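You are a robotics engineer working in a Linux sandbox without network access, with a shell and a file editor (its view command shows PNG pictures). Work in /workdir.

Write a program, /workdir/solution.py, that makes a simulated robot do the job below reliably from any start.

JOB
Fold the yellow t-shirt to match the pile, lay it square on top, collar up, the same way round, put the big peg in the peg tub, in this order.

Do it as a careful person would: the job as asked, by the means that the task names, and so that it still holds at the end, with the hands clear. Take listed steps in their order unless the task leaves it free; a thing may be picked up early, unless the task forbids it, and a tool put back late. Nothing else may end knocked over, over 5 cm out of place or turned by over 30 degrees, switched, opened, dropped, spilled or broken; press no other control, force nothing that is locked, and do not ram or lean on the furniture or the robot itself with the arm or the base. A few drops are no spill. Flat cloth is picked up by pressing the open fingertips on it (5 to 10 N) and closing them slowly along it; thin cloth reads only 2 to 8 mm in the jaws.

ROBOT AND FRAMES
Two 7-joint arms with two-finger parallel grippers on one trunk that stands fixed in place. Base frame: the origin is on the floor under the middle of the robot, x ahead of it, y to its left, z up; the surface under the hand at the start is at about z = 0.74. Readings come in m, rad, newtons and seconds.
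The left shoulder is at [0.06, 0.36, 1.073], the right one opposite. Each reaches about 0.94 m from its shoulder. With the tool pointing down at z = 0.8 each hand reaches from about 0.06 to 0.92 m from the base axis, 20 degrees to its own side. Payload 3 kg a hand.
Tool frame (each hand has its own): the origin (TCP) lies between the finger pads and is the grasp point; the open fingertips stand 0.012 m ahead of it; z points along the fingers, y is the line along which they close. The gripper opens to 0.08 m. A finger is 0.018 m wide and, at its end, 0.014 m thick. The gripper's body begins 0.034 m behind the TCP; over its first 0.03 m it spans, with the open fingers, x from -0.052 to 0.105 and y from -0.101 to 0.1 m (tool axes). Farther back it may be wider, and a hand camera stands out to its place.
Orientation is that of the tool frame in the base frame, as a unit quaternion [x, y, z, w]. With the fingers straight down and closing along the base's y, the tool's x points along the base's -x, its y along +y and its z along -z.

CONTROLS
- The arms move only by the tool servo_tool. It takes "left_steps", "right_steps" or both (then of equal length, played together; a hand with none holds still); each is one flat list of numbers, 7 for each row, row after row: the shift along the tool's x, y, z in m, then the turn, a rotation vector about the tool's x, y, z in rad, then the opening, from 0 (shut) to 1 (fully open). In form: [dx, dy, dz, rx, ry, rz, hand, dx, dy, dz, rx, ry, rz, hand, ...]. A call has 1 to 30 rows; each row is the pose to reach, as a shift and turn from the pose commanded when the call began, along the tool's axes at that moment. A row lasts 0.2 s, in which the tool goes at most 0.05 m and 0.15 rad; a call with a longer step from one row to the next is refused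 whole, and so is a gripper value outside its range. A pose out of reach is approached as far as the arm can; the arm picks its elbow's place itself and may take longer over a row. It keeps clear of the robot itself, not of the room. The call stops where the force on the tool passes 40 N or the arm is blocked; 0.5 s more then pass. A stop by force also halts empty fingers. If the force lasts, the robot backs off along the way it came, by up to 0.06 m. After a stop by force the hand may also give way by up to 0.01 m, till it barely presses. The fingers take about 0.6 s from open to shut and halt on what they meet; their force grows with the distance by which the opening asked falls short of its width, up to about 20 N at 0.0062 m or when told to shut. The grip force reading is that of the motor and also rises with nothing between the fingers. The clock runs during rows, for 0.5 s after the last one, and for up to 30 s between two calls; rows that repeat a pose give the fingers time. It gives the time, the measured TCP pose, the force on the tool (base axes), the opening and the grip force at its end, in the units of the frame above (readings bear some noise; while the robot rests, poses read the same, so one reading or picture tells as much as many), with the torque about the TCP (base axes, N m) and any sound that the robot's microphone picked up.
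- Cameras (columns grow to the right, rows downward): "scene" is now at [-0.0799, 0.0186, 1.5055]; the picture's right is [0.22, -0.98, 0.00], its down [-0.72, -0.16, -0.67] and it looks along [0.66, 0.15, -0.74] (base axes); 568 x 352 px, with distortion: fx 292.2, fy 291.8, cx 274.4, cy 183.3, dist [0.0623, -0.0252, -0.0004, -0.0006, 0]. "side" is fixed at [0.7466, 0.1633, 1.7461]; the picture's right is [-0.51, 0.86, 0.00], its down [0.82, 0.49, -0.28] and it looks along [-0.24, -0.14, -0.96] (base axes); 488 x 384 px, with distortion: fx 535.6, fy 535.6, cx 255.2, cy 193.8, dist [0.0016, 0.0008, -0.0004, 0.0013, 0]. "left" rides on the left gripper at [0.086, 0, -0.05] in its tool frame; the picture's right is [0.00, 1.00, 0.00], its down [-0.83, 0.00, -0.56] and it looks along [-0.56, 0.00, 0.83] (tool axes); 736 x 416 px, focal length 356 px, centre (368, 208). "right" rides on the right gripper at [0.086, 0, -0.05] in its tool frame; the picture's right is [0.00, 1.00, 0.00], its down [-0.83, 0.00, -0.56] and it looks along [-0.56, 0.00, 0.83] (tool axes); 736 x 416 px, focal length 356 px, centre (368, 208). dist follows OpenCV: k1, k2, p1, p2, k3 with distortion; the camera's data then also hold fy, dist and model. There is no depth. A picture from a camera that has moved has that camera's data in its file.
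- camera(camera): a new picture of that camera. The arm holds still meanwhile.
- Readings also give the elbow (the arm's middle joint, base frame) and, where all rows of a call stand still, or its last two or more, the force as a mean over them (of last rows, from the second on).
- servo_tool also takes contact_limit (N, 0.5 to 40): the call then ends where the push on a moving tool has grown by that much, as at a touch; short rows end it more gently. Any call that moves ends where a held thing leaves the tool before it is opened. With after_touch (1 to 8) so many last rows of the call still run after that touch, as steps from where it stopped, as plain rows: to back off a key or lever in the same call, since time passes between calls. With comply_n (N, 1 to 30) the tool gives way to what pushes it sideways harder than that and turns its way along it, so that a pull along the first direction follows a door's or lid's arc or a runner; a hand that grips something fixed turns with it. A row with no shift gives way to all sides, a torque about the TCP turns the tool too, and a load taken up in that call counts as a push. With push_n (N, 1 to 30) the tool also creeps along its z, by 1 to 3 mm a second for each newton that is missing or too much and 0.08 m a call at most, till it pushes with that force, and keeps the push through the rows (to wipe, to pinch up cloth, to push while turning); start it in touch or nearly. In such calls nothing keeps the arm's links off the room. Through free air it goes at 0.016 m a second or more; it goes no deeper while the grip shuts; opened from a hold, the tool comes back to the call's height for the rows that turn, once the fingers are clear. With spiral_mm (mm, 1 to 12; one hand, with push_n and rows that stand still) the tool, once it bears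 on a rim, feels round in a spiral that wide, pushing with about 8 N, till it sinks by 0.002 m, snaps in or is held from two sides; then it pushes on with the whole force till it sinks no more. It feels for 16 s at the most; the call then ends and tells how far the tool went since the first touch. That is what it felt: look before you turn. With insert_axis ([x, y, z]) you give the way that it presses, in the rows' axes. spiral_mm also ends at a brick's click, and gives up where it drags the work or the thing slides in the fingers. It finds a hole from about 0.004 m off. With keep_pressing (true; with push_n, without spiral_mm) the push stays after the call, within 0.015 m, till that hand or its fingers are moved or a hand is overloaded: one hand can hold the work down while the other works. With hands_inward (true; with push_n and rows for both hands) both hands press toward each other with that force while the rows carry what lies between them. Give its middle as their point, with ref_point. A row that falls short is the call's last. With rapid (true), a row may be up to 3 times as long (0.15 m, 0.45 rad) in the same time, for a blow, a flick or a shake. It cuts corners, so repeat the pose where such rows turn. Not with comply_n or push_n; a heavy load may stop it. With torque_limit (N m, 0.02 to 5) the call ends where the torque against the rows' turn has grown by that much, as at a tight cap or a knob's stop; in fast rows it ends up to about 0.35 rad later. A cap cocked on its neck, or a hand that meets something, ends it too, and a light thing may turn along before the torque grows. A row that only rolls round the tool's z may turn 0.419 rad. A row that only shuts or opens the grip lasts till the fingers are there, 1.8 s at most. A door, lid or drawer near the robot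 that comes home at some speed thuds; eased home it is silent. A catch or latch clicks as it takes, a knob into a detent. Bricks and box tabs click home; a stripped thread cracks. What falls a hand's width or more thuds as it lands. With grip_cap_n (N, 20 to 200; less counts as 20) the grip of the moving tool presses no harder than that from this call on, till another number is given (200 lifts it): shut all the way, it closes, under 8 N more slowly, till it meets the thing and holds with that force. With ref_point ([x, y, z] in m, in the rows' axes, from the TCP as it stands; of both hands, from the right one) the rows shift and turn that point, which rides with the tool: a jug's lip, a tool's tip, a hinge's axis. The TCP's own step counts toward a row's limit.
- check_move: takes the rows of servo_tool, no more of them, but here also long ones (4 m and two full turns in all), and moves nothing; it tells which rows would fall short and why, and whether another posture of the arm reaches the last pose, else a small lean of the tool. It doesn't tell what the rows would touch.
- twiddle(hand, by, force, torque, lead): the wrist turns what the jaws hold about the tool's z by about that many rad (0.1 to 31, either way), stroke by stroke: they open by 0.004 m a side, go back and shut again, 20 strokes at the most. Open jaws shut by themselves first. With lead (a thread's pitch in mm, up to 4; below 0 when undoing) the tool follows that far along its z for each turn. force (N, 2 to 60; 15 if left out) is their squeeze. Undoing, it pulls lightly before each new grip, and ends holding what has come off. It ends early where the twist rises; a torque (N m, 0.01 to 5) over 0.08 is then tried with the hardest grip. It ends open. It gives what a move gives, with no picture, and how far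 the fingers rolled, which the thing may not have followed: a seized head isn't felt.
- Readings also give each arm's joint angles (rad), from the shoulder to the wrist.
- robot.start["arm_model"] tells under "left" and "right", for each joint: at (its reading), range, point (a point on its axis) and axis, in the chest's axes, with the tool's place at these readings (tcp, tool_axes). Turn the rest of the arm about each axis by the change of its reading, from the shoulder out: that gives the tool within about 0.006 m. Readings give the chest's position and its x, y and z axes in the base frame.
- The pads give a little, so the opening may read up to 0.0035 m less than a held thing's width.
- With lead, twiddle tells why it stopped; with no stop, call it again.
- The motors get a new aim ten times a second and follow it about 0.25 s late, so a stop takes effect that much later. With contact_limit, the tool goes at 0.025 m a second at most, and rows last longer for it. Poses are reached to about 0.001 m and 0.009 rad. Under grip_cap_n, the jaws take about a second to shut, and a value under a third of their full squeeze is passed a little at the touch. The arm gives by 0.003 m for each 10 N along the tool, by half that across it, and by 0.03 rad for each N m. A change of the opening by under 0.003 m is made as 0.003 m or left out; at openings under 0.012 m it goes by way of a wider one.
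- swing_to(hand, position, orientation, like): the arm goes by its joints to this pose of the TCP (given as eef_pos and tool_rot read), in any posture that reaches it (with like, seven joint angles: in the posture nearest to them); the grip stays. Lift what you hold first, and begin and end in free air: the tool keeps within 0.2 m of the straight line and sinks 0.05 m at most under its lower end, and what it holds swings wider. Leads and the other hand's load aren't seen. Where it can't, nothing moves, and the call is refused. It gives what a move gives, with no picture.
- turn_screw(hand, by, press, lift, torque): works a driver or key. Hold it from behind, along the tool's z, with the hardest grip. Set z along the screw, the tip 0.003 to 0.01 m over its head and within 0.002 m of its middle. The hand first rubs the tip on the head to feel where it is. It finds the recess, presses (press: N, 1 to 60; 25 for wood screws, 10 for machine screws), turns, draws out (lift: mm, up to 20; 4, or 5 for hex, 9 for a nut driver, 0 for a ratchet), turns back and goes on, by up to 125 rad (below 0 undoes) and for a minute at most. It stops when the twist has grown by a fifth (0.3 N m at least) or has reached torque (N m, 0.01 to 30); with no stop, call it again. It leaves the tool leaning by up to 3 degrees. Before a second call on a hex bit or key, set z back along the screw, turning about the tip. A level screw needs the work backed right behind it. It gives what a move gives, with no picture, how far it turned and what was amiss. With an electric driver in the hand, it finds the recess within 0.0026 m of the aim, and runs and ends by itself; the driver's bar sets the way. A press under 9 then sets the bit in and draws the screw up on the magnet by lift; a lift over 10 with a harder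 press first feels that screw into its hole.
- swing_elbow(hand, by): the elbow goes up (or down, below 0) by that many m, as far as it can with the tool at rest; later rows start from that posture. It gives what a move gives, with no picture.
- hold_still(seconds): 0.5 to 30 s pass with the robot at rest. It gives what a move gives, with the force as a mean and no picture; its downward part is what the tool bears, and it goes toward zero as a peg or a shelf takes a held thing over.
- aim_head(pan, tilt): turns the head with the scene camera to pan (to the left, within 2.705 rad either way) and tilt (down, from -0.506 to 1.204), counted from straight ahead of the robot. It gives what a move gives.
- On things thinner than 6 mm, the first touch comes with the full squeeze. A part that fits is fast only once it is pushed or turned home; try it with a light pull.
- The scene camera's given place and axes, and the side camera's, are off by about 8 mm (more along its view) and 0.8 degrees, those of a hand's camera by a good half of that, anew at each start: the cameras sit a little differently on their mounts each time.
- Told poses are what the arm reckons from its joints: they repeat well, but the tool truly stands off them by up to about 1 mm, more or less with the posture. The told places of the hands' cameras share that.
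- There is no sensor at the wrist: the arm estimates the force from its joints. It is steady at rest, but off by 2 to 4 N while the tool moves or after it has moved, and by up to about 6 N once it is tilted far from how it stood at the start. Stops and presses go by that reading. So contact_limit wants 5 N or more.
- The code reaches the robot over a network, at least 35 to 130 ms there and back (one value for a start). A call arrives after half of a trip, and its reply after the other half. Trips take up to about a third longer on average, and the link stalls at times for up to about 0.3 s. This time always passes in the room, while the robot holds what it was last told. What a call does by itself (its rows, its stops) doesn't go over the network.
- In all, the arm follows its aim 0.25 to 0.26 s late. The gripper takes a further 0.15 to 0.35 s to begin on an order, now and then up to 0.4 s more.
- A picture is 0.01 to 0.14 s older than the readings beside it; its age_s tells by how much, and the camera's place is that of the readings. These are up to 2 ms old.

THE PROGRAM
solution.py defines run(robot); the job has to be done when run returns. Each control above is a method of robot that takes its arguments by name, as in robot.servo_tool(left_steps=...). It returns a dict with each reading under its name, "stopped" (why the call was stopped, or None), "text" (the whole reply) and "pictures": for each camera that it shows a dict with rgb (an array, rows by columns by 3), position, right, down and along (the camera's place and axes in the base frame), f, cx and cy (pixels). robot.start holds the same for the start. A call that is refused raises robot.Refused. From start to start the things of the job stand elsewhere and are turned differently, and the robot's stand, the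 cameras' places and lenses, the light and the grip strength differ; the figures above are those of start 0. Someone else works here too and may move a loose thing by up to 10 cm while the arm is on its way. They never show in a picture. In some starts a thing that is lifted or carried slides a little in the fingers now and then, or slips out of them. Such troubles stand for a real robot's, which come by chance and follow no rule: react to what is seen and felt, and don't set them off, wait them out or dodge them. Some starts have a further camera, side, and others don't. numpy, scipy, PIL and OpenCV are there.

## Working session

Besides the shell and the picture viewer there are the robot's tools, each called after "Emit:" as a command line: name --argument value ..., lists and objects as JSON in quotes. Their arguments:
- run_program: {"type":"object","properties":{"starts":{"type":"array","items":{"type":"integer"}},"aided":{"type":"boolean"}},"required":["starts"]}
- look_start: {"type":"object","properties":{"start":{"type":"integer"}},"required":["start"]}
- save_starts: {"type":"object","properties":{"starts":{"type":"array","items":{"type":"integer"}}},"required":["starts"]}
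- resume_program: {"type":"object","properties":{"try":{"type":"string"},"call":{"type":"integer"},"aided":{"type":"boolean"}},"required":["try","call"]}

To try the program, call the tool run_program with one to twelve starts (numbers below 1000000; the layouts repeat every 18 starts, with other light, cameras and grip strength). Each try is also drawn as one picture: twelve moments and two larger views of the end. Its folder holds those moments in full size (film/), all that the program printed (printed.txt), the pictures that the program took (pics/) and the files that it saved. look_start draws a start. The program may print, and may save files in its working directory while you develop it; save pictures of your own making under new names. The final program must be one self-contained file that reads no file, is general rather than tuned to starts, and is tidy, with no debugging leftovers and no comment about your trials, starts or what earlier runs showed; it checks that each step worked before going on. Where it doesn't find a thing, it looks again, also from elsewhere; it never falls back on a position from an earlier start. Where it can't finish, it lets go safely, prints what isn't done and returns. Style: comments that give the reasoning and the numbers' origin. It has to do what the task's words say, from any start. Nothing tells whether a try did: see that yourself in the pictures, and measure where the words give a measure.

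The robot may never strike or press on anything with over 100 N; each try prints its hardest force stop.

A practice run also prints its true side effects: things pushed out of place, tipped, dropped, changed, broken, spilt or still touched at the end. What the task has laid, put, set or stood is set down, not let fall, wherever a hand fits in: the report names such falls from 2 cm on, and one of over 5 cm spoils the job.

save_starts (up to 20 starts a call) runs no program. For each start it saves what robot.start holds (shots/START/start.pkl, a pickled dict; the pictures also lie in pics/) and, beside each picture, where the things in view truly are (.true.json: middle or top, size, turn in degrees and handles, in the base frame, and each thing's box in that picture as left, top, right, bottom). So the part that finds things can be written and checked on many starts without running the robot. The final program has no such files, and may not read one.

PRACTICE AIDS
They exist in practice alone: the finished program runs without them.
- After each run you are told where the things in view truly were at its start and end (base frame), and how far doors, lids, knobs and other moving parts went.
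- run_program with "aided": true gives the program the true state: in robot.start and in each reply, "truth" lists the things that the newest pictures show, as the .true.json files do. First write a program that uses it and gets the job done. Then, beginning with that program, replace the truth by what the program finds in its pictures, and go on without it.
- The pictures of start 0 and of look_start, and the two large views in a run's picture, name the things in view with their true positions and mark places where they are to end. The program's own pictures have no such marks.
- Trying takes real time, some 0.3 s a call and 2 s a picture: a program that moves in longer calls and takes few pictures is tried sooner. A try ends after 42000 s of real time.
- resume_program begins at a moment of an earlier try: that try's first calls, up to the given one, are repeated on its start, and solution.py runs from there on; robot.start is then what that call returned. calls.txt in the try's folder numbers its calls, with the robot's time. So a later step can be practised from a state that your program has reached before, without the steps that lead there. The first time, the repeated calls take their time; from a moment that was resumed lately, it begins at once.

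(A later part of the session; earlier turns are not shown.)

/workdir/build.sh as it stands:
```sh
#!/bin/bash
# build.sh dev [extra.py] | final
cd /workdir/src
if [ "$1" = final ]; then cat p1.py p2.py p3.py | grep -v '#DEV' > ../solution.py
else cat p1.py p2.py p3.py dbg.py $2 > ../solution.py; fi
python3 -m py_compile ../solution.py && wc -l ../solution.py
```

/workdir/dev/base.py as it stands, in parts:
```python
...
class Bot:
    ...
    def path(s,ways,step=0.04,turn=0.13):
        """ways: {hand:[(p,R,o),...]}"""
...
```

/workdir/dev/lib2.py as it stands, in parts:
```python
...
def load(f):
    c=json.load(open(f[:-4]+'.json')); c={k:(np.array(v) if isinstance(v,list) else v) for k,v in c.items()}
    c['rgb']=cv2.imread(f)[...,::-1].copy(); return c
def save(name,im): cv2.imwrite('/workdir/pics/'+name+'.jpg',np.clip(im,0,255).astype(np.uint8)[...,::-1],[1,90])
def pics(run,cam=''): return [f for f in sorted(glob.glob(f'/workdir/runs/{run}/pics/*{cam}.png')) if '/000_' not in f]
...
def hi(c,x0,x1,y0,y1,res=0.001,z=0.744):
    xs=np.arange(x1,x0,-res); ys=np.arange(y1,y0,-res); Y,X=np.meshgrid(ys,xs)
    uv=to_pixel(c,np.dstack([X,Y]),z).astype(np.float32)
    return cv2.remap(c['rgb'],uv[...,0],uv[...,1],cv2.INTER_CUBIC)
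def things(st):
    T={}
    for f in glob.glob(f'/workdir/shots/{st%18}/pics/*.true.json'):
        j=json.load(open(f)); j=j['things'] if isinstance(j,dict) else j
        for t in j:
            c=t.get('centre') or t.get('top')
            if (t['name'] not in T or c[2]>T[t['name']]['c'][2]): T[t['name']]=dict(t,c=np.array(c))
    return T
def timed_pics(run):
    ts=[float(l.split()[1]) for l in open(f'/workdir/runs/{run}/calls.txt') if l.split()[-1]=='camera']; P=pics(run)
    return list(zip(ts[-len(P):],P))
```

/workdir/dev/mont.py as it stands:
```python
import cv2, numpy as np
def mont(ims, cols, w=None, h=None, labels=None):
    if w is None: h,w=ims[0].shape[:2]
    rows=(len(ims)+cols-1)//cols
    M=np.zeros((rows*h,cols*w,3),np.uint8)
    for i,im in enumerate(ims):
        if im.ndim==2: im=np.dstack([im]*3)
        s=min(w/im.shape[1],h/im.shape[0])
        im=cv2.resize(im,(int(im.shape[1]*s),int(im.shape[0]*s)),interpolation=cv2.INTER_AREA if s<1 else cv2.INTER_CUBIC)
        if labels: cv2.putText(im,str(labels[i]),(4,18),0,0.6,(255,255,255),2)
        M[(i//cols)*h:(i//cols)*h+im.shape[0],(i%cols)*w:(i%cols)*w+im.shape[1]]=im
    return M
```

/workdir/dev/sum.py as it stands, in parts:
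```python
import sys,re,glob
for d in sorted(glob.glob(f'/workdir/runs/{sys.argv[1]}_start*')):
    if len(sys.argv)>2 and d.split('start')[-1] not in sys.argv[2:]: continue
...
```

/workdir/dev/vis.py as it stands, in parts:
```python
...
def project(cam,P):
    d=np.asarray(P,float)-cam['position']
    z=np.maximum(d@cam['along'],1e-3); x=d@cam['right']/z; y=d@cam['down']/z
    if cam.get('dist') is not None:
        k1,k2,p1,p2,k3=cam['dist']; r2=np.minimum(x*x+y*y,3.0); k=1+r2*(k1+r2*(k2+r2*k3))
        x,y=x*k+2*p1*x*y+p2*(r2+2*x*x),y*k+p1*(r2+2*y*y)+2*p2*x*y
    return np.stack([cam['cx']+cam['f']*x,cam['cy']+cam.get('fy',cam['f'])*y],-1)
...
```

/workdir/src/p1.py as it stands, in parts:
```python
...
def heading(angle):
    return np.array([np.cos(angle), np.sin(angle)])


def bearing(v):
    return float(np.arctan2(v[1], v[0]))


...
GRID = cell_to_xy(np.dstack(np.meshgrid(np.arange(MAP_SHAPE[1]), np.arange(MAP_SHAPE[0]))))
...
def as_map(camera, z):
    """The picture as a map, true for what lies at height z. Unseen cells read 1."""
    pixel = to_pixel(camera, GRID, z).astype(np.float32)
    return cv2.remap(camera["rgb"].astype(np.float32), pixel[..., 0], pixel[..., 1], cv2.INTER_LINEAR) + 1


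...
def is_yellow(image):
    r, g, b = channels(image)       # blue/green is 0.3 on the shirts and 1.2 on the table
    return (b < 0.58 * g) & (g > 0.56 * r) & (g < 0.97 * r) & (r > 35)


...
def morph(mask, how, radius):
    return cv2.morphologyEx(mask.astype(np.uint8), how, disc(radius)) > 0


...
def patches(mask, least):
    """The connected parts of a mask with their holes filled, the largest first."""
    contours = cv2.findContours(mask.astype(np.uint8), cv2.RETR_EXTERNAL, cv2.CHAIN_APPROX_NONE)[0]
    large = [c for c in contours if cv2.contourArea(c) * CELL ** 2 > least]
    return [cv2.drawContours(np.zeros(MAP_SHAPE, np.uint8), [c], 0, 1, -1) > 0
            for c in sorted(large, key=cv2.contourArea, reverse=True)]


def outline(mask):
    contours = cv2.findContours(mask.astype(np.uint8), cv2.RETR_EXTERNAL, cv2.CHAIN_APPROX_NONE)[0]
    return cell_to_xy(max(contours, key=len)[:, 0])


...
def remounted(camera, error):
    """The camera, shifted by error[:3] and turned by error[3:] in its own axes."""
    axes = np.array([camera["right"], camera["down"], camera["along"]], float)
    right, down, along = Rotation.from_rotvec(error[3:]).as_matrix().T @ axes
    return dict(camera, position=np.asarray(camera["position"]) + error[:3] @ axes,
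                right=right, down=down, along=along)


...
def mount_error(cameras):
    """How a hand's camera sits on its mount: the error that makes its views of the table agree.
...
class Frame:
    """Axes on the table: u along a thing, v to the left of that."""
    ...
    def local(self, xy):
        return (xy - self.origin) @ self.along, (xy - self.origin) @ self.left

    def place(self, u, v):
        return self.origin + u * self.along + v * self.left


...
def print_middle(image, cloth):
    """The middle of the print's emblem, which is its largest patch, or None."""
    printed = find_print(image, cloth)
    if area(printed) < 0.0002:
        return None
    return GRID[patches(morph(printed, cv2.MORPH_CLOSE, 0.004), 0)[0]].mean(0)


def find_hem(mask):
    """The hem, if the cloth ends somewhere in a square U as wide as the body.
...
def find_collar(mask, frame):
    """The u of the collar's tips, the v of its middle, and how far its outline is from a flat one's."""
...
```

```bash
cd /workdir; grep -E 'MEASURE|TRUTH|CRASH' runs/041_start1000/log.txt | cut -c1-330; ls runs/041_start1000/pics | head -40
```

```text
[2823] TRUTH [[[.482 -.13 .805] [.488 -.204 .794] [.432 -.205 .791] [.422 -.126 .796]] [.499 -.154 .784] .27 .822 'C' [[.501 -.249 .806] [.502 -.057 .801] [.311 -.059 .802] [.311 -.253 .799]]]
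[2827] TRUTH [[[.482 -.13 .805] [.488 -.204 .794] [.432 -.205 .791] [.422 -.126 .796]] [.499 -.154 .784] .27 .822 'C' [[.501 -.249 .806] [.502 -.057 .801] [.311 -.059 .802] [.311 -.253 .799]]]
[2830] TRUTH [[[.482 -.13 .805] [.488 -.204 .794] [.432 -.205 .791] [.422 -.126 .796]] [.499 -.154 .784] .27 .822 'C' [[.501 -.249 .806] [.502 -.057 .801] [.311 -.059 .802] [.311 -.253 .799]]]
[2832] TRUTH [[[.482 -.13 .805] [.488 -.204 .794] [.432 -.205 .791] [.422 -.126 .796]] [.499 -.154 .784] .27 .822 'C' [[.501 -.249 .806] [.502 -.057 .801] [.311 -.059 .802] [.311 -.253 .799]]]
[2834] TRUTH [[[.482 -.13 .805] [.488 -.204 .794] [.432 -.205 .791] [.422 -.126 .796]] [.499 -.154 .784] .27 .822 'C' [[.501 -.249 .806] [.502 -.057 .801] [.311 -.059 .802] [.311 -.253 .799]]]
357_right.json
357_right.png
359_right.json
359_right.png
361_right.json
361_right.png
364_right.json
364_right.png
366_right.json
366_right.png
368_right.json
368_right.png
```

```bash
cd /workdir; cat > dev/m1.py <<'E'
exec(open('/workdir/dev/lib2.py').read())
run=sys.argv[1]; st=int(run.split('start')[1]); P=pics(run,'right'); C=[load(f) for f in P]
err=mount_error(C[1:4]); print(err)
T=things(st)['folded yellow t-shirt']; fr=Frame(T['c'][:2],heading(np.radians(T['yaw']+90))); ims=[]
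for c in C[1:]:
    c=remounted(c,err); p=T['c']; im=hi(c,p[0]-.15,p[0]+.15,p[1]-.15,p[1]+.15,0.00075,0.795).copy()
    for g,col in((0,(255,255,255)),(0.015,(255,0,0))):
        cv2.polylines(im,[np.array([((p[:2]+0.15-fr.place(a*(.1145+g),b*(.0945+g)))/0.00075)[::-1] for a,b in((1,1),(1,-1),(-1,-1),(-1,1))]).astype(int)],True,col,1)
    ims.append(im)
save('a',mont(ims,3,400,400))
E
python3 dev/m1.py 041_start1000
```

```text
[-0.00116846 -0.00045937  0.0023075  -0.0057298  -0.00269885 -0.01081089]
```

View /workdir/pics/a.jpg

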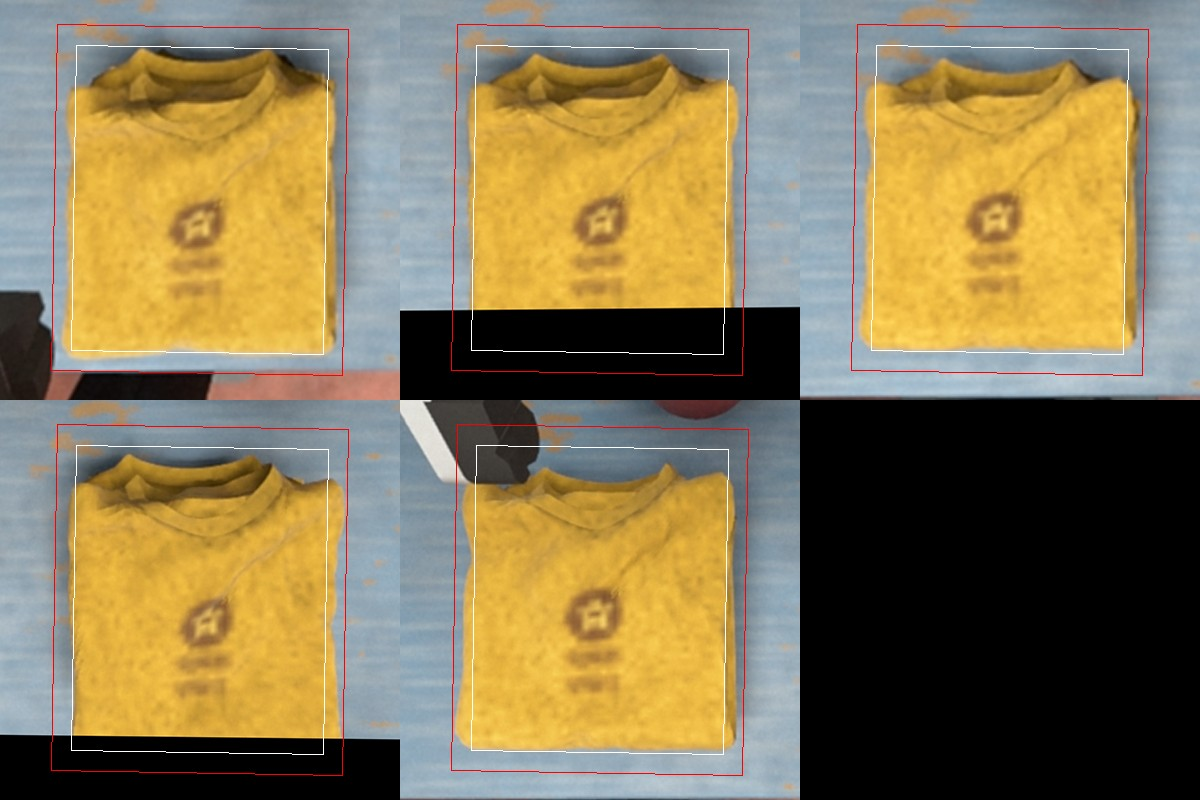

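```bash
cd /workdir; ./build.sh final; cmp solution.py runs/040_start1000/solution.py && echo same
```

```text
1353 ../solution.py
same
```

Emit:
run_program --starts '[1002,1003,1004,1005,1006,1007,1008,1009,1010,1011]' --aided false

```text
start 1002: the program ran to its end; ended at 292 s after 143 calls; force stops 0; side effects: none; picture: runs/042_start1002/film.png
truly, at the start (base frame, m): yellow t-shirt middle [0.428, 0.203, 0.762], its own corners (two of the hem, then the upper outer ends) [[0.377, 0.181, 0.743], [0.433, 0.208, 0.742], [0.459, 0.139, 0.741], [0.389, 0.319, 0.742]], the middle of its top edge [0.476, 0.236, 0.742], 22% lying open; big peg middle [0.618, -0.071, 0.748], turned 5.0 degrees; peg tub top [0.58, -0.37, 0.744], turned -90.0 degrees; peg tub middle [0.58, -0.37, 0.765], turned -90.0 degrees; folded yellow t-shirt middle [0.37, -0.244, 0.771], turned -87.0 degrees; folded yellow t-shirt middle [0.37, -0.251, 0.75], turned -90.0 degrees
truly, at the end (base frame, m): yellow t-shirt middle [0.362, -0.247, 0.796], its own corners (two of the hem, then the upper outer ends) [[0.448, -0.191, 0.797], [0.441, -0.278, 0.795], [0.38, -0.292, 0.792], [0.35, -0.196, 0.79]], the middle of its top edge [0.466, -0.242, 0.783], 27% lying open; big peg middle [0.581, -0.37, 0.752], turned 128.0 degrees; peg tub top [0.58, -0.37, 0.744], turned -90.0 degrees

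start 1003: the program ran to its end; ended at 310 s after 159 calls; force stops 0; side effects: none; picture: runs/042_start1003/film.png
truly, at the start (base frame, m): yellow t-shirt middle [0.473, 0.352, 0.762], its own corners (two of the hem, then the upper outer ends) [[0.431, 0.315, 0.743], [0.475, 0.358, 0.742], [0.522, 0.302, 0.741], [0.397, 0.449, 0.742]], the middle of its top edge [0.506, 0.399, 0.742], 22% lying open; big peg middle [0.579, -0.128, 0.748], turned -101.0 degrees; peg tub top [0.63, -0.32, 0.744], turned -90.0 degrees; peg tub middle [0.63, -0.32, 0.765], turned -90.0 degrees; folded yellow t-shirt middle [0.399, -0.242, 0.771], turned -88.0 degrees; folded yellow t-shirt middle [0.398, -0.25, 0.75], turned -91.0 degrees
truly, at the end (base frame, m): yellow t-shirt middle [0.394, -0.239, 0.795], its own corners (two of the hem, then the upper outer ends) [[0.478, -0.182, 0.791], [0.474, -0.271, 0.791], [0.407, -0.291, 0.796], [0.403, -0.186, 0.797]], the middle of its top edge [0.493, -0.247, 0.784], 29% lying open; big peg middle [0.634, -0.321, 0.752], turned -29.0 degrees; peg tub top [0.63, -0.32, 0.744], turned -90.0 degrees

start 1004: the program ran to its end; ended at 829 s after 378 calls; force stops 0; side effects: none; picture: runs/042_start1004/film.png
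truly, at the start (base frame, m): yellow t-shirt middle [0.398, 0.307, 0.762], its own corners (two of the hem, then the upper outer ends) [[0.347, 0.285, 0.743], [0.402, 0.312, 0.742], [0.429, 0.244, 0.741], [0.356, 0.423, 0.742]], the middle of its top edge [0.444, 0.341, 0.742], 22% lying open; big peg middle [0.676, 0.022, 0.748], turned -56.0 degrees; peg tub top [0.58, -0.27, 0.744], turned -90.0 degrees; folded yellow t-shirt middle [0.367, -0.24, 0.771], turned -83.0 degrees; folded yellow t-shirt middle [0.37, -0.244, 0.75], turned -86.0 degrees; peg tub middle [0.58, -0.27, 0.765], turned -90.0 degrees
truly, at the end (base frame, m): yellow t-shirt middle [0.362, -0.244, 0.795], its own corners (two of the hem, then the upper outer ends) [[0.43, -0.191, 0.8], [0.446, -0.277, 0.795], [0.384, -0.319, 0.796], [0.392, -0.207, 0.787]], the middle of its top edge [0.464, -0.232, 0.785], 29% lying open; big peg middle [0.583, -0.268, 0.752], turned 177.0 degrees; peg tub top [0.58, -0.27, 0.744], turned -90.0 degrees

start 1005: the program ran to its end; ended at 322 s after 159 calls; force stops 0; side effects: none; picture: runs/042_start1005/film.png
truly, at the start (base frame, m): yellow t-shirt middle [0.392, 0.218, 0.762], its own corners (two of the hem, then the upper outer ends) [[0.341, 0.197, 0.743], [0.397, 0.223, 0.742], [0.422, 0.154, 0.741], [0.354, 0.335, 0.742]], the middle of its top edge [0.44, 0.25, 0.742], 22% lying open; big peg middle [0.593, -0.014, 0.748], turned -164.0 degrees; peg tub top [0.58, -0.37, 0.744], turned -90.0 degrees; peg tub middle [0.58, -0.37, 0.765], turned -90.0 degrees; folded yellow t-shirt middle [0.369, -0.32, 0.771], turned -88.0 degrees; folded yellow t-shirt middle [0.368, -0.327, 0.75], turned -90.0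 degrees
truly, at the end (base frame, m): yellow t-shirt middle [0.368, -0.323, 0.796], its own corners (two of the hem, then the upper outer ends) [[0.449, -0.253, 0.793], [0.431, -0.328, 0.804], [0.392, -0.387, 0.79], [0.379, -0.301, 0.788]], the middle of its top edge [0.459, -0.315, 0.783], 26% lying open; big peg middle [0.582, -0.371, 0.752], turned -16.0 degrees; peg tub top [0.58, -0.37, 0.744], turned -90.0 degrees

start 1006: the program ran to its end; ended at 307 s after 146 calls; force stops 0; side effects: none; picture: runs/042_start1006/film.png
truly, at the start (base frame, m): yellow t-shirt middle [0.48, 0.267, 0.762], its own corners (two of the hem, then the upper outer ends) [[0.431, 0.239, 0.743], [0.483, 0.273, 0.742], [0.518, 0.208, 0.741], [0.426, 0.378, 0.742]], the middle of its top edge [0.522, 0.306, 0.742], 22% lying open; big peg middle [0.697, -0.193, 0.748], turned -121.0 degrees; peg tub top [0.58, -0.37, 0.744], turned -90.0 degrees; peg tub middle [0.58, -0.37, 0.765], turned -90.0 degrees; folded yellow t-shirt middle [0.352, -0.331, 0.771], turned -88.0 degrees; folded yellow t-shirt middle [0.352, -0.339, 0.75], turned -90.0 degrees
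truly, at the end (base frame, m): yellow t-shirt middle [0.35, -0.328, 0.796], its own corners (two of the hem, then the upper outer ends) [[0.443, -0.275, 0.785], [0.423, -0.355, 0.803], [0.37, -0.369, 0.8], [0.334, -0.264, 0.791]], the middle of its top edge [0.449, -0.319, 0.786], 25% lying open; big peg middle [0.578, -0.368, 0.752], turned -16.0 degrees; peg tub top [0.58, -0.37, 0.744], turned -90.0 degrees

start 1007: the program ran to its end; ended at 488 s after 269 calls; force stops 0; side effects: none; picture: runs/042_start1007/film.png
truly, at the start (base frame, m): yellow t-shirt middle [0.627, 0.283, 0.762], its own corners (two of the hem, then the upper outer ends) [[0.572, 0.272, 0.743], [0.632, 0.288, 0.742], [0.645, 0.216, 0.741], [0.609, 0.405, 0.742]], the middle of its top edge [0.679, 0.308, 0.742], 22% lying open; big peg middle [0.811, -0.098, 0.748], turned -65.0 degrees; peg tub top [0.73, -0.32, 0.744], turned -90.0 degrees; folded yellow t-shirt middle [0.52, -0.155, 0.771], turned -88.0 degrees; folded yellow t-shirt middle [0.52, -0.162, 0.75], turned -90.0 degrees; peg tub middle [0.73, -0.32, 0.765], turned -90.0 degrees
truly, at the end (base frame, m): yellow t-shirt middle [0.574, 0.167, 0.745], its own corners (two of the hem, then the upper outer ends) [[0.811, 0.256, 0.745], [0.789, 0.072, 0.759], [0.48, 0.117, 0.771], [0.492, 0.404, 0.745]], the middle of its top edge [0.374, 0.168, 0.742], 78% lying open; big peg middle [0.811, -0.098, 0.748], turned -65.0 degrees; peg tub top [0.73, -0.32, 0.744], turned -90.0 degrees; folded yellow t-shirt middle [0.52, -0.155, 0.771], turned -88.0 degrees; folded yellow t-shirt middle [0.52, -0.162, 0.75], turned -90.0 degrees; peg tub middle [0.73, -0.32, 0.765], turned -90.0 degrees
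Not done: the shirt is not folded on the pile and the peg is not in the tub, as the way leads out of reach.

start 1008: the program ran to its end; ended at 304 s after 144 calls; force stops 0; side effects: none; picture: runs/042_start1008/film.png
truly, at the start (base frame, m): yellow t-shirt middle [0.519, 0.344, 0.762], its own corners (two of the hem, then the upper outer ends) [[0.47, 0.318, 0.743], [0.523, 0.35, 0.742], [0.555, 0.283, 0.741], [0.47, 0.456, 0.742]], the middle of its top edge [0.563, 0.381, 0.742], 22% lying open; big peg middle [0.694, -0.053, 0.748], turned -11.0 degrees; peg tub top [0.65, -0.256, 0.744], turned 26.0 degrees; peg tub middle [0.65, -0.256, 0.765], turned 26.0 degrees; folded yellow t-shirt middle [0.41, -0.269, 0.771], turned -92.0 degrees; folded yellow t-shirt middle [0.409, -0.28, 0.75], turned -95.0 degrees
truly, at the end (base frame, m): yellow t-shirt middle [0.41, -0.27, 0.794], its own corners (two of the hem, then the upper outer ends) [[0.505, -0.25, 0.796], [0.493, -0.314, 0.796], [0.418, -0.319, 0.797], [0.441, -0.243, 0.79]], the middle of its top edge [0.513, -0.267, 0.794], 29% lying open; big peg middle [0.652, -0.255, 0.752], turned -5.0 degrees; peg tub top [0.65, -0.256, 0.744], turned 26.0 degrees

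start 1009: the program ran to its end; ended at 301 s after 143 calls; force stops 0; side effects: none; picture: runs/042_start1009/film.png
truly, at the start (base frame, m): yellow t-shirt middle [0.578, 0.22, 0.762], its own corners (two of the hem, then the upper outer ends) [[0.542, 0.178, 0.743], [0.579, 0.227, 0.742], [0.634, 0.178, 0.741], [0.49, 0.306, 0.741]], the middle of its top edge [0.605, 0.271, 0.742], 22% lying open; big peg middle [0.707, -0.155, 0.748], turned -16.0 degrees; peg tub top [0.68, -0.37, 0.744], turned -90.0 degrees; folded yellow t-shirt middle [0.459, -0.298, 0.771], turned -87.0 degrees; folded yellow t-shirt middle [0.46, -0.305, 0.75], turned -89.0 degrees; peg tub middle [0.68, -0.37, 0.765], turned -90.0 degrees
truly, at the end (base frame, m): yellow t-shirt middle [0.453, -0.298, 0.795], its own corners (two of the hem, then the upper outer ends) [[0.54, -0.251, 0.796], [0.541, -0.334, 0.792], [0.476, -0.347, 0.796], [0.432, -0.271, 0.786]], the middle of its top edge [0.556, -0.316, 0.783], 29% lying open; big peg middle [0.679, -0.368, 0.752], turned -33.0 degrees; peg tub top [0.68, -0.37, 0.744], turned -90.0 degrees

start 1010: the program ran to its end; ended at 313 s after 142 calls; force stops 0; side effects: none; picture: runs/042_start1010/film.png
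truly, at the start (base frame, m): yellow t-shirt middle [0.553, 0.213, 0.762], its own corners (two of the hem, then the upper outer ends) [[0.5, 0.195, 0.743], [0.557, 0.218, 0.742], [0.578, 0.147, 0.741], [0.522, 0.332, 0.742]], the middle of its top edge [0.602, 0.242, 0.742], 22% lying open; big peg middle [0.589, -0.121, 0.748], turned 52.0 degrees; peg tub top [0.68, -0.42, 0.744], turned -90.0 degrees; folded yellow t-shirt middle [0.467, -0.334, 0.771], turned -84.0 degrees; folded yellow t-shirt middle [0.469, -0.339, 0.75], turned -87.0 degrees; peg tub middle [0.68, -0.42, 0.765], turned -90.0 degrees
truly, at the end (base frame, m): yellow t-shirt middle [0.465, -0.331, 0.795], its own corners (two of the hem, then the upper outer ends) [[0.537, -0.283, 0.797], [0.545, -0.37, 0.794], [0.478, -0.371, 0.793], [0.474, -0.266, 0.79]], the middle of its top edge [0.553, -0.322, 0.783], 27% lying open; big peg middle [0.682, -0.42, 0.752], turned -19.0 degrees; peg tub top [0.68, -0.42, 0.744], turned -90.0 degrees

start 1011: the program ran to its end; ended at 796 s after 360 calls; force stops 0; side effects: none; picture: runs/042_start1011/film.png
truly, at the start (base frame, m): yellow t-shirt middle [0.387, 0.136, 0.762], its own corners (two of the hem, then the upper outer ends) [[0.332, 0.128, 0.743], [0.392, 0.14, 0.742], [0.4, 0.067, 0.741], [0.379, 0.259, 0.742]], the middle of its top edge [0.441, 0.156, 0.742], 22% lying open; big peg middle [0.76, -0.246, 0.748], turned -3.0 degrees; peg tub top [0.58, -0.47, 0.744], turned -90.0 degrees; folded yellow t-shirt middle [0.364, -0.337, 0.771], turned -88.0 degrees; peg tub middle [0.58, -0.47, 0.765], turned -90.0 degrees; folded yellow t-shirt middle [0.364, -0.345, 0.75], turned -91.0 degrees
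truly, at the end (base frame, m): yellow t-shirt middle [0.355, -0.339, 0.795], its own corners (two of the hem, then the upper outer ends) [[0.432, -0.304, 0.794], [0.443, -0.371, 0.793], [0.388, -0.397, 0.79], [0.362, -0.308, 0.797]], the middle of its top edge [0.457, -0.338, 0.783], 27% lying open; big peg middle [0.582, -0.471, 0.752], turned 119.0 degrees; peg tub top [0.58, -0.47, 0.744], turned -90.0 degrees
```

View /workdir/runs/042_start1007/film.png

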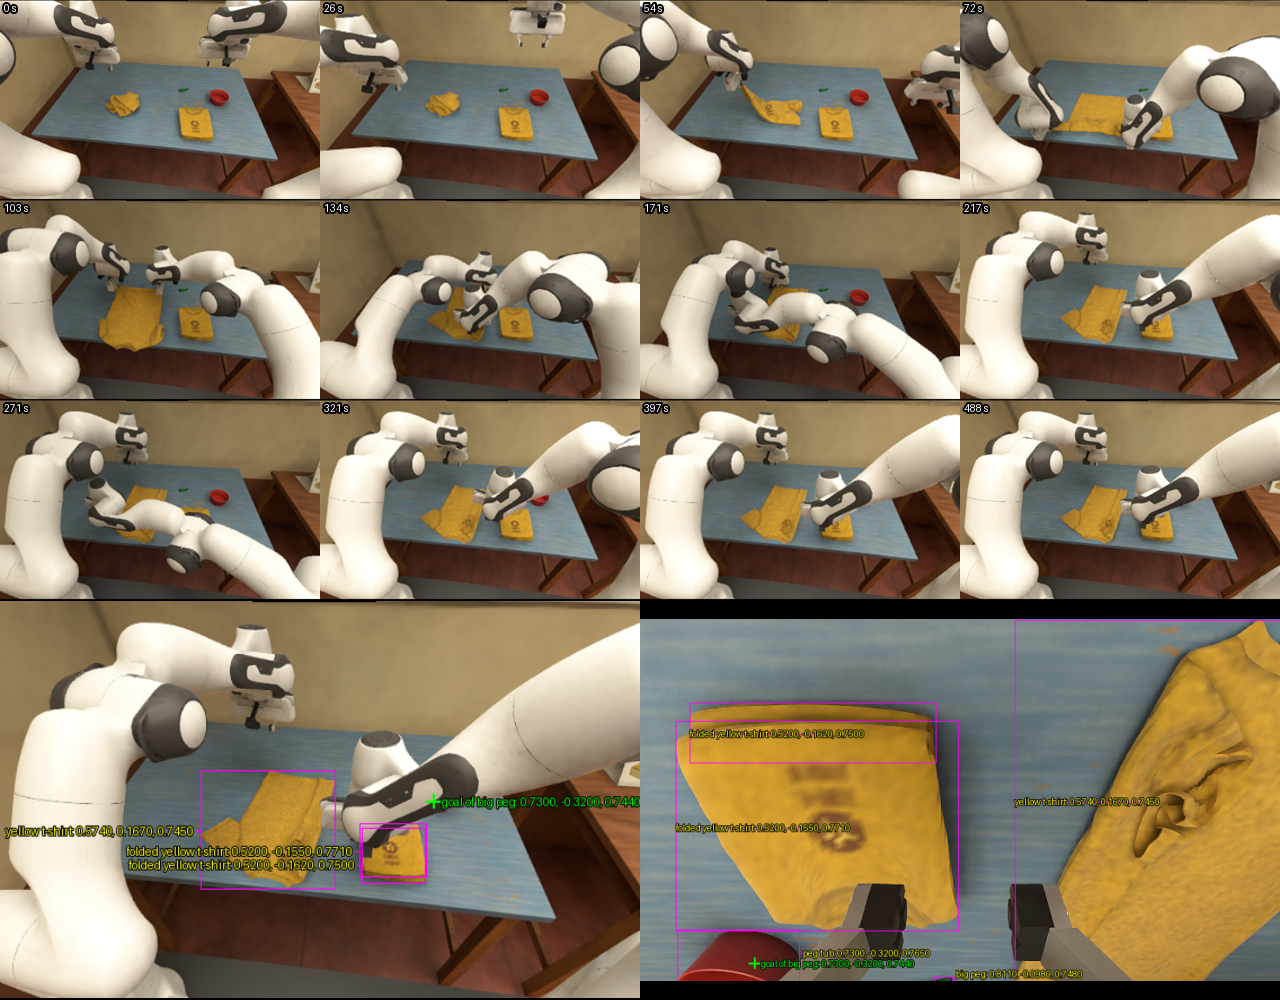

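```bash
cd /workdir; cat > dev/fin3.py <<'E'
exec(open('/workdir/dev/lib2.py').read())
# final builds: every look at the pile that shows a stack, with the true outline and a 1.5 cm margin (fin3.py RUN [all] [starts])
ims=[]; only=[a for a in sys.argv[2:] if a.isdigit()]
for d in sorted(glob.glob(f'/workdir/runs/{sys.argv[1]}_start*')):
    d=os.path.basename(d); st=d.split('start')[1]
    if only and st not in only: continue
    TP=[(t,f) for t,f in timed_pics(d) if 'right' in f]; C=[(t,load(f)) for t,f in TP]
    err=mount_error([c for _,c in C[:3]]); T=things(int(st))['folded yellow t-shirt']; p=T['c']; fr=Frame(p[:2],heading(np.radians(T['yaw']+90)))
    got=[]
    for t,c in C[3:]:
        c=remounted(c,err)
        if np.linalg.norm(c['position'][:2]-p[:2]-[0.135,0])<0.05 and abs(c['position'][2]-1.2)<0.035: got.append((t,c))
    for t,c in (got if 'all' in sys.argv else got[-1:]):
        im=hi(c,p[0]-.15,p[0]+.15,p[1]-.15,p[1]+.15,0.001,0.793).copy()
        m=as_map(c,0.793); cl=[q for q in patches(morph(is_yellow(m),cv2.MORPH_OPEN,0.004),0.01) if np.linalg.norm(GRID[q].mean(0)-p[:2])<0.08]
        if cl:
            u,v=fr.local(outline(cl[0])); e=print_middle(m,cl[0])
            print(st,'@%d'%t,'beyond the true pile: near %.3f far %.3f right %.3f left %.3f'%(-u.min()-.1145,u.max()-.1145,-v.min()-.0945,v.max()-.0945),'emblem',None if e is None else np.round(fr.local(e),3))
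        for g,col in((0,(255,255,255)),(0.015,(255,0,0))):
            cv2.polylines(im,[np.array([((p[:2]+0.15-fr.place(a*(.1145+g),b*(.0945+g)))/0.001)[::-1] for a,b in((1,1),(1,-1),(-1,-1),(-1,1))]).astype(int)],True,col,1)
        cv2.putText(im,st+' @%d'%t,(3,14),0,0.5,(0,0,0),2); ims.append(im)
save('a',mont(ims,5,280,280))
E
python3 dev/fin3.py 042; awk '$1>95' runs/042_start1007/calls.txt | awk '{printf "%s:%s:%s ",$1,$2,substr($4,1,3)}' | head -c 3000
```

```text
96:203.1:ser 97:204.1:ser 98:205.7:ser 99:206.6:ser 100:207.4:ser 101:208.3:ser 102:209.1:ser 103:210.0:ser 104:210.8:ser 105:212.9:ser 106:216.9:ser 107:217.9:ser 108:220.4:swi 109:222.6:swi 110:225.0:ser 111:225.1:cam 112:227.6:swi 113:230.0:swi 114:234.0:ser 115:234.8:ser 116:235.7:ser 117:236.5:ser 118:237.4:ser 119:238.2:ser 120:239.0:ser 121:239.9:ser 122:240.7:ser 123:242.8:ser 124:246.1:ser 125:247.0:ser 126:249.5:swi 127:251.7:swi 128:254.1:ser 129:254.2:cam 130:256.6:swi 131:259.7:swi 132:263.9:ser 133:264.7:ser 134:265.6:ser 135:266.4:ser 136:267.4:ser 137:268.3:ser 138:269.1:ser 139:269.9:ser 140:270.8:ser 141:273.2:ser 142:276.6:ser 143:277.5:ser 144:280.1:swi 145:282.3:swi 146:284.6:ser 147:284.7:cam 148:287.2:swi 149:289.6:swi 150:293.6:ser 151:294.5:ser 152:295.3:ser 153:296.2:ser 154:297.0:ser 155:297.8:ser 156:298.7:ser 157:299.5:ser 158:300.3:ser 159:302.4:ser 160:306.3:ser 161:307.3:ser 162:309.9:swi 163:312.0:swi 164:315.0:ser 165:315.2:cam 166:317.5:swi 167:320.6:swi 168:324.7:ser 169:325.5:ser 170:326.4:ser 171:327.2:ser 172:328.0:ser 173:328.9:ser 174:329.7:ser 175:330.6:ser 176:331.4:ser 177:333.4:ser 178:337.4:ser 179:339.0:ser 180:341.5:swi 181:343.6:swi 182:345.9:ser 183:346.0:cam 184:348.4:swi 185:351.5:swi 186:355.5:ser 187:357.1:ser 188:357.9:ser 189:358.8:ser 190:359.6:ser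 191:360.5:ser 192:361.3:ser 193:362.1:ser 194:363.0:ser 195:365.0:ser 196:368.4:ser 197:369.3:ser 198:371.8:swi 199:374.0:swi 200:376.4:ser 201:376.5:cam 202:378.9:swi 203:381.2:swi 204:385.3:ser 205:386.1:ser 206:386.9:ser 207:387.8:ser 208:388.6:ser 209:389.4:ser 210:390.3:ser 211:391.1:ser 212:392.0:ser 213:393.8:ser 214:397.2:ser 215:398.0:ser 216:400.5:swi 217:402.7:swi 218:404.9:ser 219:405.1:cam 220:407.4:swi 221:409.8:swi 222:413.6:ser 223:414.7:ser 224:415.5:ser 225:416.4:ser 226:417.2:ser 227:418.0:ser 228:418.9:ser 229:419.7:ser 230:420.5:ser 231:422.6:ser 232:426.5:ser 233:428.1:ser 234:430.6:swi 235:432.8:swi 236:435.8:ser 237:435.9:cam 238:438.2:swi 239:440.6:swi 240:444.5:ser 241:445.4:ser 242:446.2:ser 243:447.1:ser 244:447.9:ser 245:448.7:ser 246:449.6:ser 247:450.5:ser 248:451.3:ser 249:453.2:ser 250:456.3:ser 251:457.2:ser 252:459.7:swi 253:461.9:swi 254:464.3:ser 255:464.4:cam 256:466.8:swi 257:469.3:swi 258:473.2:ser 259:474.3:ser 260:475.1:ser 261:475.9:ser 262:476.8:ser 263:477.8:ser 264:478.7:ser 265:479.5:ser 266:480.7:ser 267:482.8:ser 268:486.7:ser 269:487.6:ser Traceback (most recent call last):
  File "/workdir/dev/fin3.py", line 22, in <module>
    save('a',mont(ims,5,280,280))
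    ~~~~^^^^^^^^^^^^^^^^^^^^^^^^^
  File "<string>", line 10, in save
cv2.error: OpenCV(4.12.0) /io/opencv/modules/imgcodecs/src/loadsave.cpp:1146: error: (-215:Assertion failed) !_img.empty() in function 'imwrite'
```

View /workdir/pics/a.jpg

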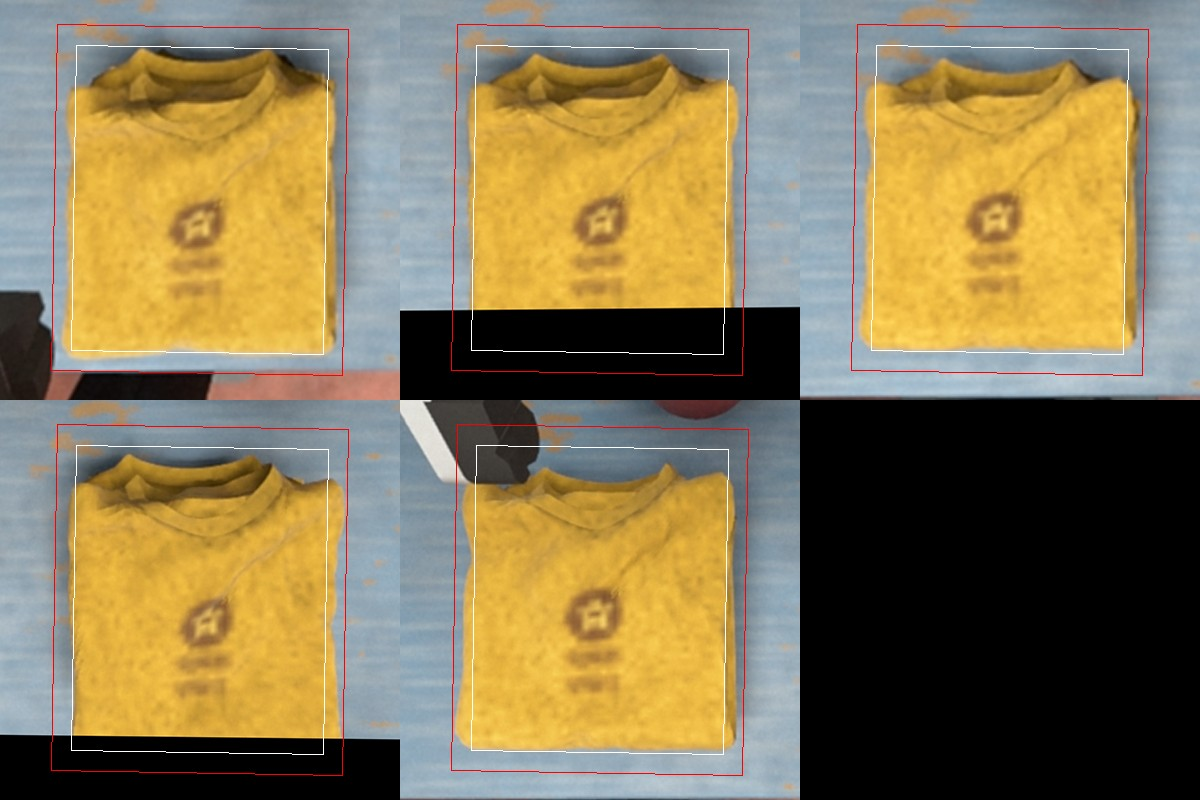

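```bash
cd /workdir; python3 - <<'E'
exec(open('/workdir/dev/lib2.py').read())
d='042_start1002'; p=things(1002)['folded yellow t-shirt']['c']
for t,f in timed_pics(d)[-8:]:
    c=load(f); print(t,os.path.basename(f),np.round(c['position']-[p[0],p[1],0],3))
print([ (t,os.path.basename(f)) for t,f in timed_pics('042_start1007')][:16])
E
```

```text
209.4 131_left.png [0.204 0.349 1.233]
214.8 135_right.png [-1.700e-02 -1.000e-03  1.283e+00]
256.3 154_right.png [-1.900e-02 -1.000e-03  1.283e+00]
257.9 156_right.png [-0.02  -0.14   1.283]
260.4 158_right.png [0.194 0.005 1.303]
264.8 161_right.png [0.163 0.146 0.9  ]
277.3 167_right.png [ 0.266 -0.19   0.886]
292.3 175_right.png [0.194 0.005 1.304]
[(6.7, '004_left.png'), (12.0, '007_left.png'), (13.7, '009_left.png'), (21.2, '013_right.png'), (26.4, '016_right.png'), (28.2, '018_right.png'), (30.5, '020_right.png'), (37.2, '024_left.png'), (58.1, '036_right.png'), (82.9, '052_left.png'), (117.5, '071_left.png'), (147.7, '090_left.png'), (192.7, '118_left.png'), (225.1, '138_left.png'), (254.2, '158_left.png'), (284.7, '178_left.png')]
```

```bash
cd /workdir; sed -i "s/-\[0.135,0\])<0.05 and abs(c\['position'\]\[2\]-1.2)<0.035/-[-0.019,0])<0.05 and abs(c['position'][2]-1.283)<0.01/" dev/fin3.py; python3 dev/fin3.py 042 1002 1003 1004 1005 1006 1008 1009 1010 1011; python3 - <<'E'
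exec(open('/workdir/dev/lib2.py').read())
d='042_start1007'; TP=[(t,f) for t,f in timed_pics(d) if 'left' in f]; C=[load(f) for _,f in TP]; err=mount_error(C[:3]); ims=[]
for (t,f),c in list(zip(TP,C))[4:8]:
    im=hi(remounted(c,err),0.3,0.92,-0.28,0.52,0.002,0.745).copy(); cv2.putText(im,'%d'%t,(3,14),0,0.5,(255,255,255),2); ims.append(im)
    m=as_map(remounted(c,err),0.745); cl=max(patches(morph(is_yellow(m),cv2.MORPH_OPEN,0.004),0.01),key=area); h=find_hem(cl)
    if h: print(t,h[0].origin,np.degrees(bearing(h[0].along)),h[1],find_collar(cl,h[0]))
save('b',mont(ims,2,400,310))
E
grep -h -E "flat\?|widths" runs/0*_start*/log.txt >/dev/null; for s in runs/03[5-9]_start*; do n=${s##*start}; if [ $((n%18)) = 17 ]; then echo $s; grep -E "table|pile \[|flat\?|widths|SETBACK" $s/log.txt | cut -c1-170 | head -8; fi; done
```

```text
1002 @256 beyond the true pile: near -0.004 far -0.005 right 0.003 left -0.004 emblem [-0.009 -0.004]
1003 @276 beyond the true pile: near -0.007 far -0.010 right -0.002 left 0.017 emblem [-0.002  0.004]
1004 @789 beyond the true pile: near -0.006 far -0.003 right 0.006 left 0.006 emblem [-0.002 -0.003]
1005 @282 beyond the true pile: near -0.006 far -0.002 right 0.002 left 0.003 emblem [ 0.004 -0.003]
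1006 @270 beyond the true pile: near -0.006 far -0.012 right -0.006 left 0.005 emblem [-0.005  0.007]
1008 @264 beyond the true pile: near -0.007 far -0.005 right 0.004 left 0.009 emblem [-0.013  0.011]
1009 @265 beyond the true pile: near -0.007 far -0.004 right 0.006 left 0.012 emblem [-0.008 -0.014]
1010 @271 beyond the true pile: near -0.007 far -0.008 right 0.002 left 0.008 emblem [ 0.008 -0.001]
1011 @759 beyond the true pile: near -0.004 far -0.012 right 0.002 left 0.000 emblem [-0.011 -0.   ]
    hem score 0.0016
82.9 [0.72148317 0.1862286 ] -1.0000000000000029 0.3201432389208554 (np.float64(-0.3185937907547426), np.float64(-0.03299999999999999), np.float64(0.003405958468266156))
    hem score 0.0007
117.5 [0.802 0.207] 0.0 0.31800000000000006 (np.float64(-0.4339504132231404), np.float64(0.011000000000000051), np.float64(0.002503619497385721))
    hem score 0.0045
    hem score 0.0045
runs/035_start611
[  27] table 0.3500 0.9620 -0.5520 0.7480
[  27] pile [0.5149 -0.1628] 2.4896 0.2188 0.1890 0.7800 print [-0.0198 0.0097]
[  27] pile [0.5160 -0.1590] 0.0000 0.2200 0.1900 0.7750 print [-0.0213 0.0066]
[1288] flat? [0.7100 0.2204] 3.0000 0.3186 collar -0.3239 -0.0270 0.0036
[1810] flat? [0.8021 0.2034] -2.0000 0.3173 collar -0.4364 0.0030 0.0023
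[3229] flat? [0.6763 0.1596] -11.0000 0.3147 collar -0.3142 -0.0370 0.0061
[3812] flat? [0.8020 0.2050] 0.0000 0.3140 collar -0.4326 -0.0010 0.0023
[6032] flat? [0.7163 0.1870] -3.0000 0.3221 collar -0.3136 -0.0330 0.0039
runs/037_start611
[  21] table 0.3500 0.9640 -0.5520 0.7460
[  21] pile [0.5153 -0.1623] 2.0454 0.2186 0.1888 0.7800 print [-0.0205 0.0094]
[  21] pile [0.5160 -0.1590] 0.0000 0.2200 0.1900 0.7750 print [-0.0220 0.0069]
[ 815] flat? [0.7142 0.2047] 2.0000 0.3141 collar -0.3110 0.0390 0.0045
[1005] flat? [0.8000 0.2060] 0.0000 0.3120 collar -0.4328 0.0150 0.0022
[1178] widths [0.2462 0.2446 0.2627] collar -0.4393 -0.0070 0.0021 yaw -2.5403
[1285] widths [0.2040 0.1954 0.1820] collar -0.4394 -0.0110 0.0022 yaw -3.5891
[1562] pile [0.5173 -0.1562] 2.4367 0.2181 0.1824 0.7750 print [-0.0235 0.0037]
```

View /workdir/pics/a.jpg

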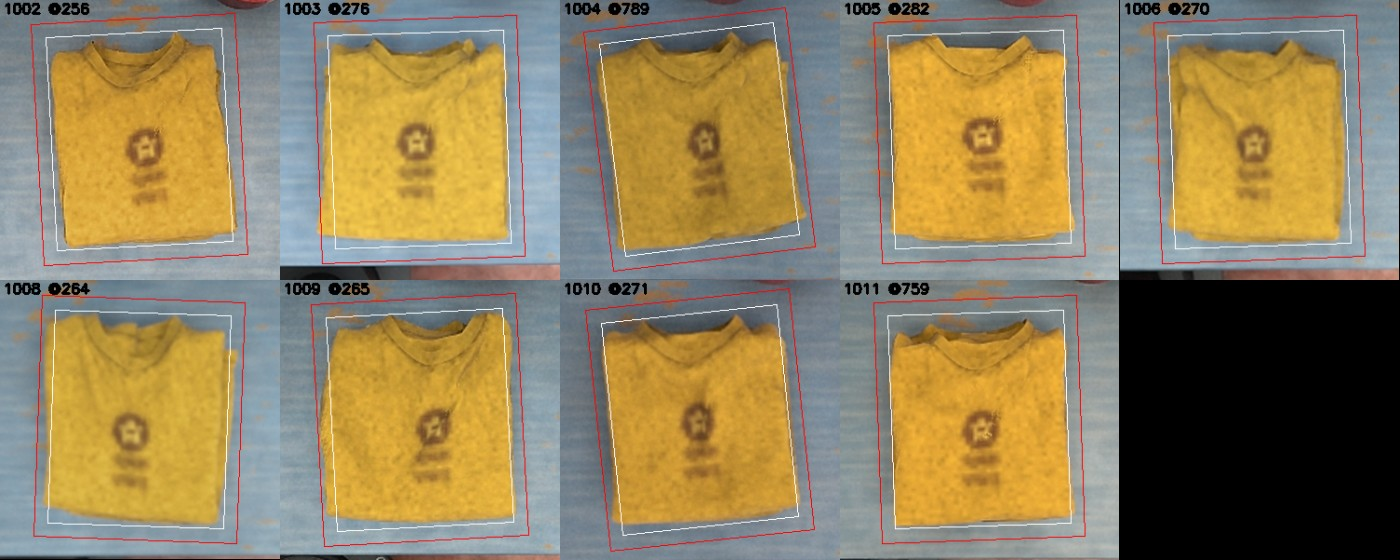

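View /workdir/pics/b.jpg

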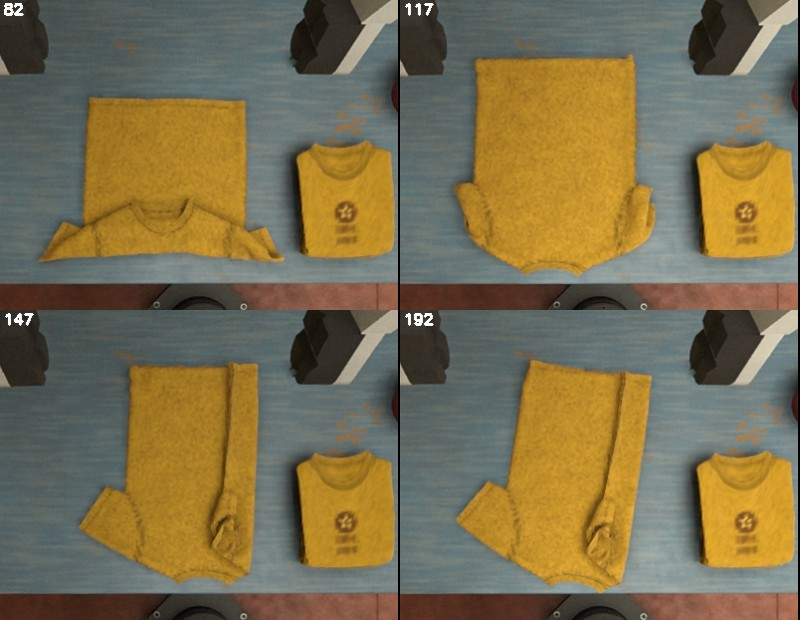

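```bash
cd /workdir; awk '$1>66 && $1<97' runs/042_start1007/calls.txt | awk '{printf "%s:%s:%s ",$1,$2,$4}'; echo; for r in 1004 1011; do echo $r; python3 - <<E
exec(open('/workdir/dev/lib2.py').read())
d='042_start$r'; TP=[(t,f) for t,f in timed_pics(d)]; L=[(t,load(f)) for t,f in TP if 'left' in f]; R=[(t,load(f)) for t,f in TP if 'right' in f]
err=mount_error([c for _,c in L[:3]]); er=mount_error([c for _,c in R[:3]]); ims=[]
p=things($r)['folded yellow t-shirt']['c']
S=[(t,remounted(c,err)) for t,c in L[3:] if c['position'][2]>1.2]+[(t,remounted(c,er)) for t,c in R[3:] if abs(c['position'][2]-1.283)<.01 and abs(c['position'][1]-p[1])<.05]
for t,c in sorted(S,key=lambda s:s[0]):
    if abs(c['position'][1]-p[1])<.05: im=hi(c,p[0]-.15,p[0]+.15,p[1]-.15,p[1]+.15,0.0015,0.793).copy()
    else: im=hi(c,0.22,0.86,-0.1,0.54,0.0032,0.745).copy()
    cv2.putText(im,'%d'%t,(3,14),0,0.5,(255,255,255),2); ims.append(im)
save('s$r',mont(ims,8,180,180))
E
done; python3 -c "
import cv2,numpy as np
cv2.imwrite('/workdir/pics/a.jpg',np.vstack([cv2.imread('/workdir/pics/s1004.jpg'),cv2.imread('/workdir/pics/s1011.jpg')]))"
```

```text
67:143.3:swing_to 68:145.4:swing_to 69:147.6:servo_tool 70:147.7:camera 71:150.1:swing_to 72:152.6:swing_to 73:157.8:servo_tool 74:159.5:servo_tool 75:161.5:servo_tool 76:162.6:servo_tool 77:164.6:servo_tool 78:165.7:servo_tool 79:166.8:servo_tool 80:169.5:servo_tool 81:170.6:servo_tool 82:172.6:servo_tool 83:173.7:servo_tool 84:174.8:servo_tool 85:176.8:servo_tool 86:177.8:servo_tool 87:179.9:servo_tool 88:184.3:servo_tool 89:185.3:servo_tool 90:187.4:swing_to 91:190.4:swing_to 92:192.6:servo_tool 93:192.7:camera 94:195.1:swing_to 95:198.2:swing_to 96:203.1:servo_tool 
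1004
1011
```

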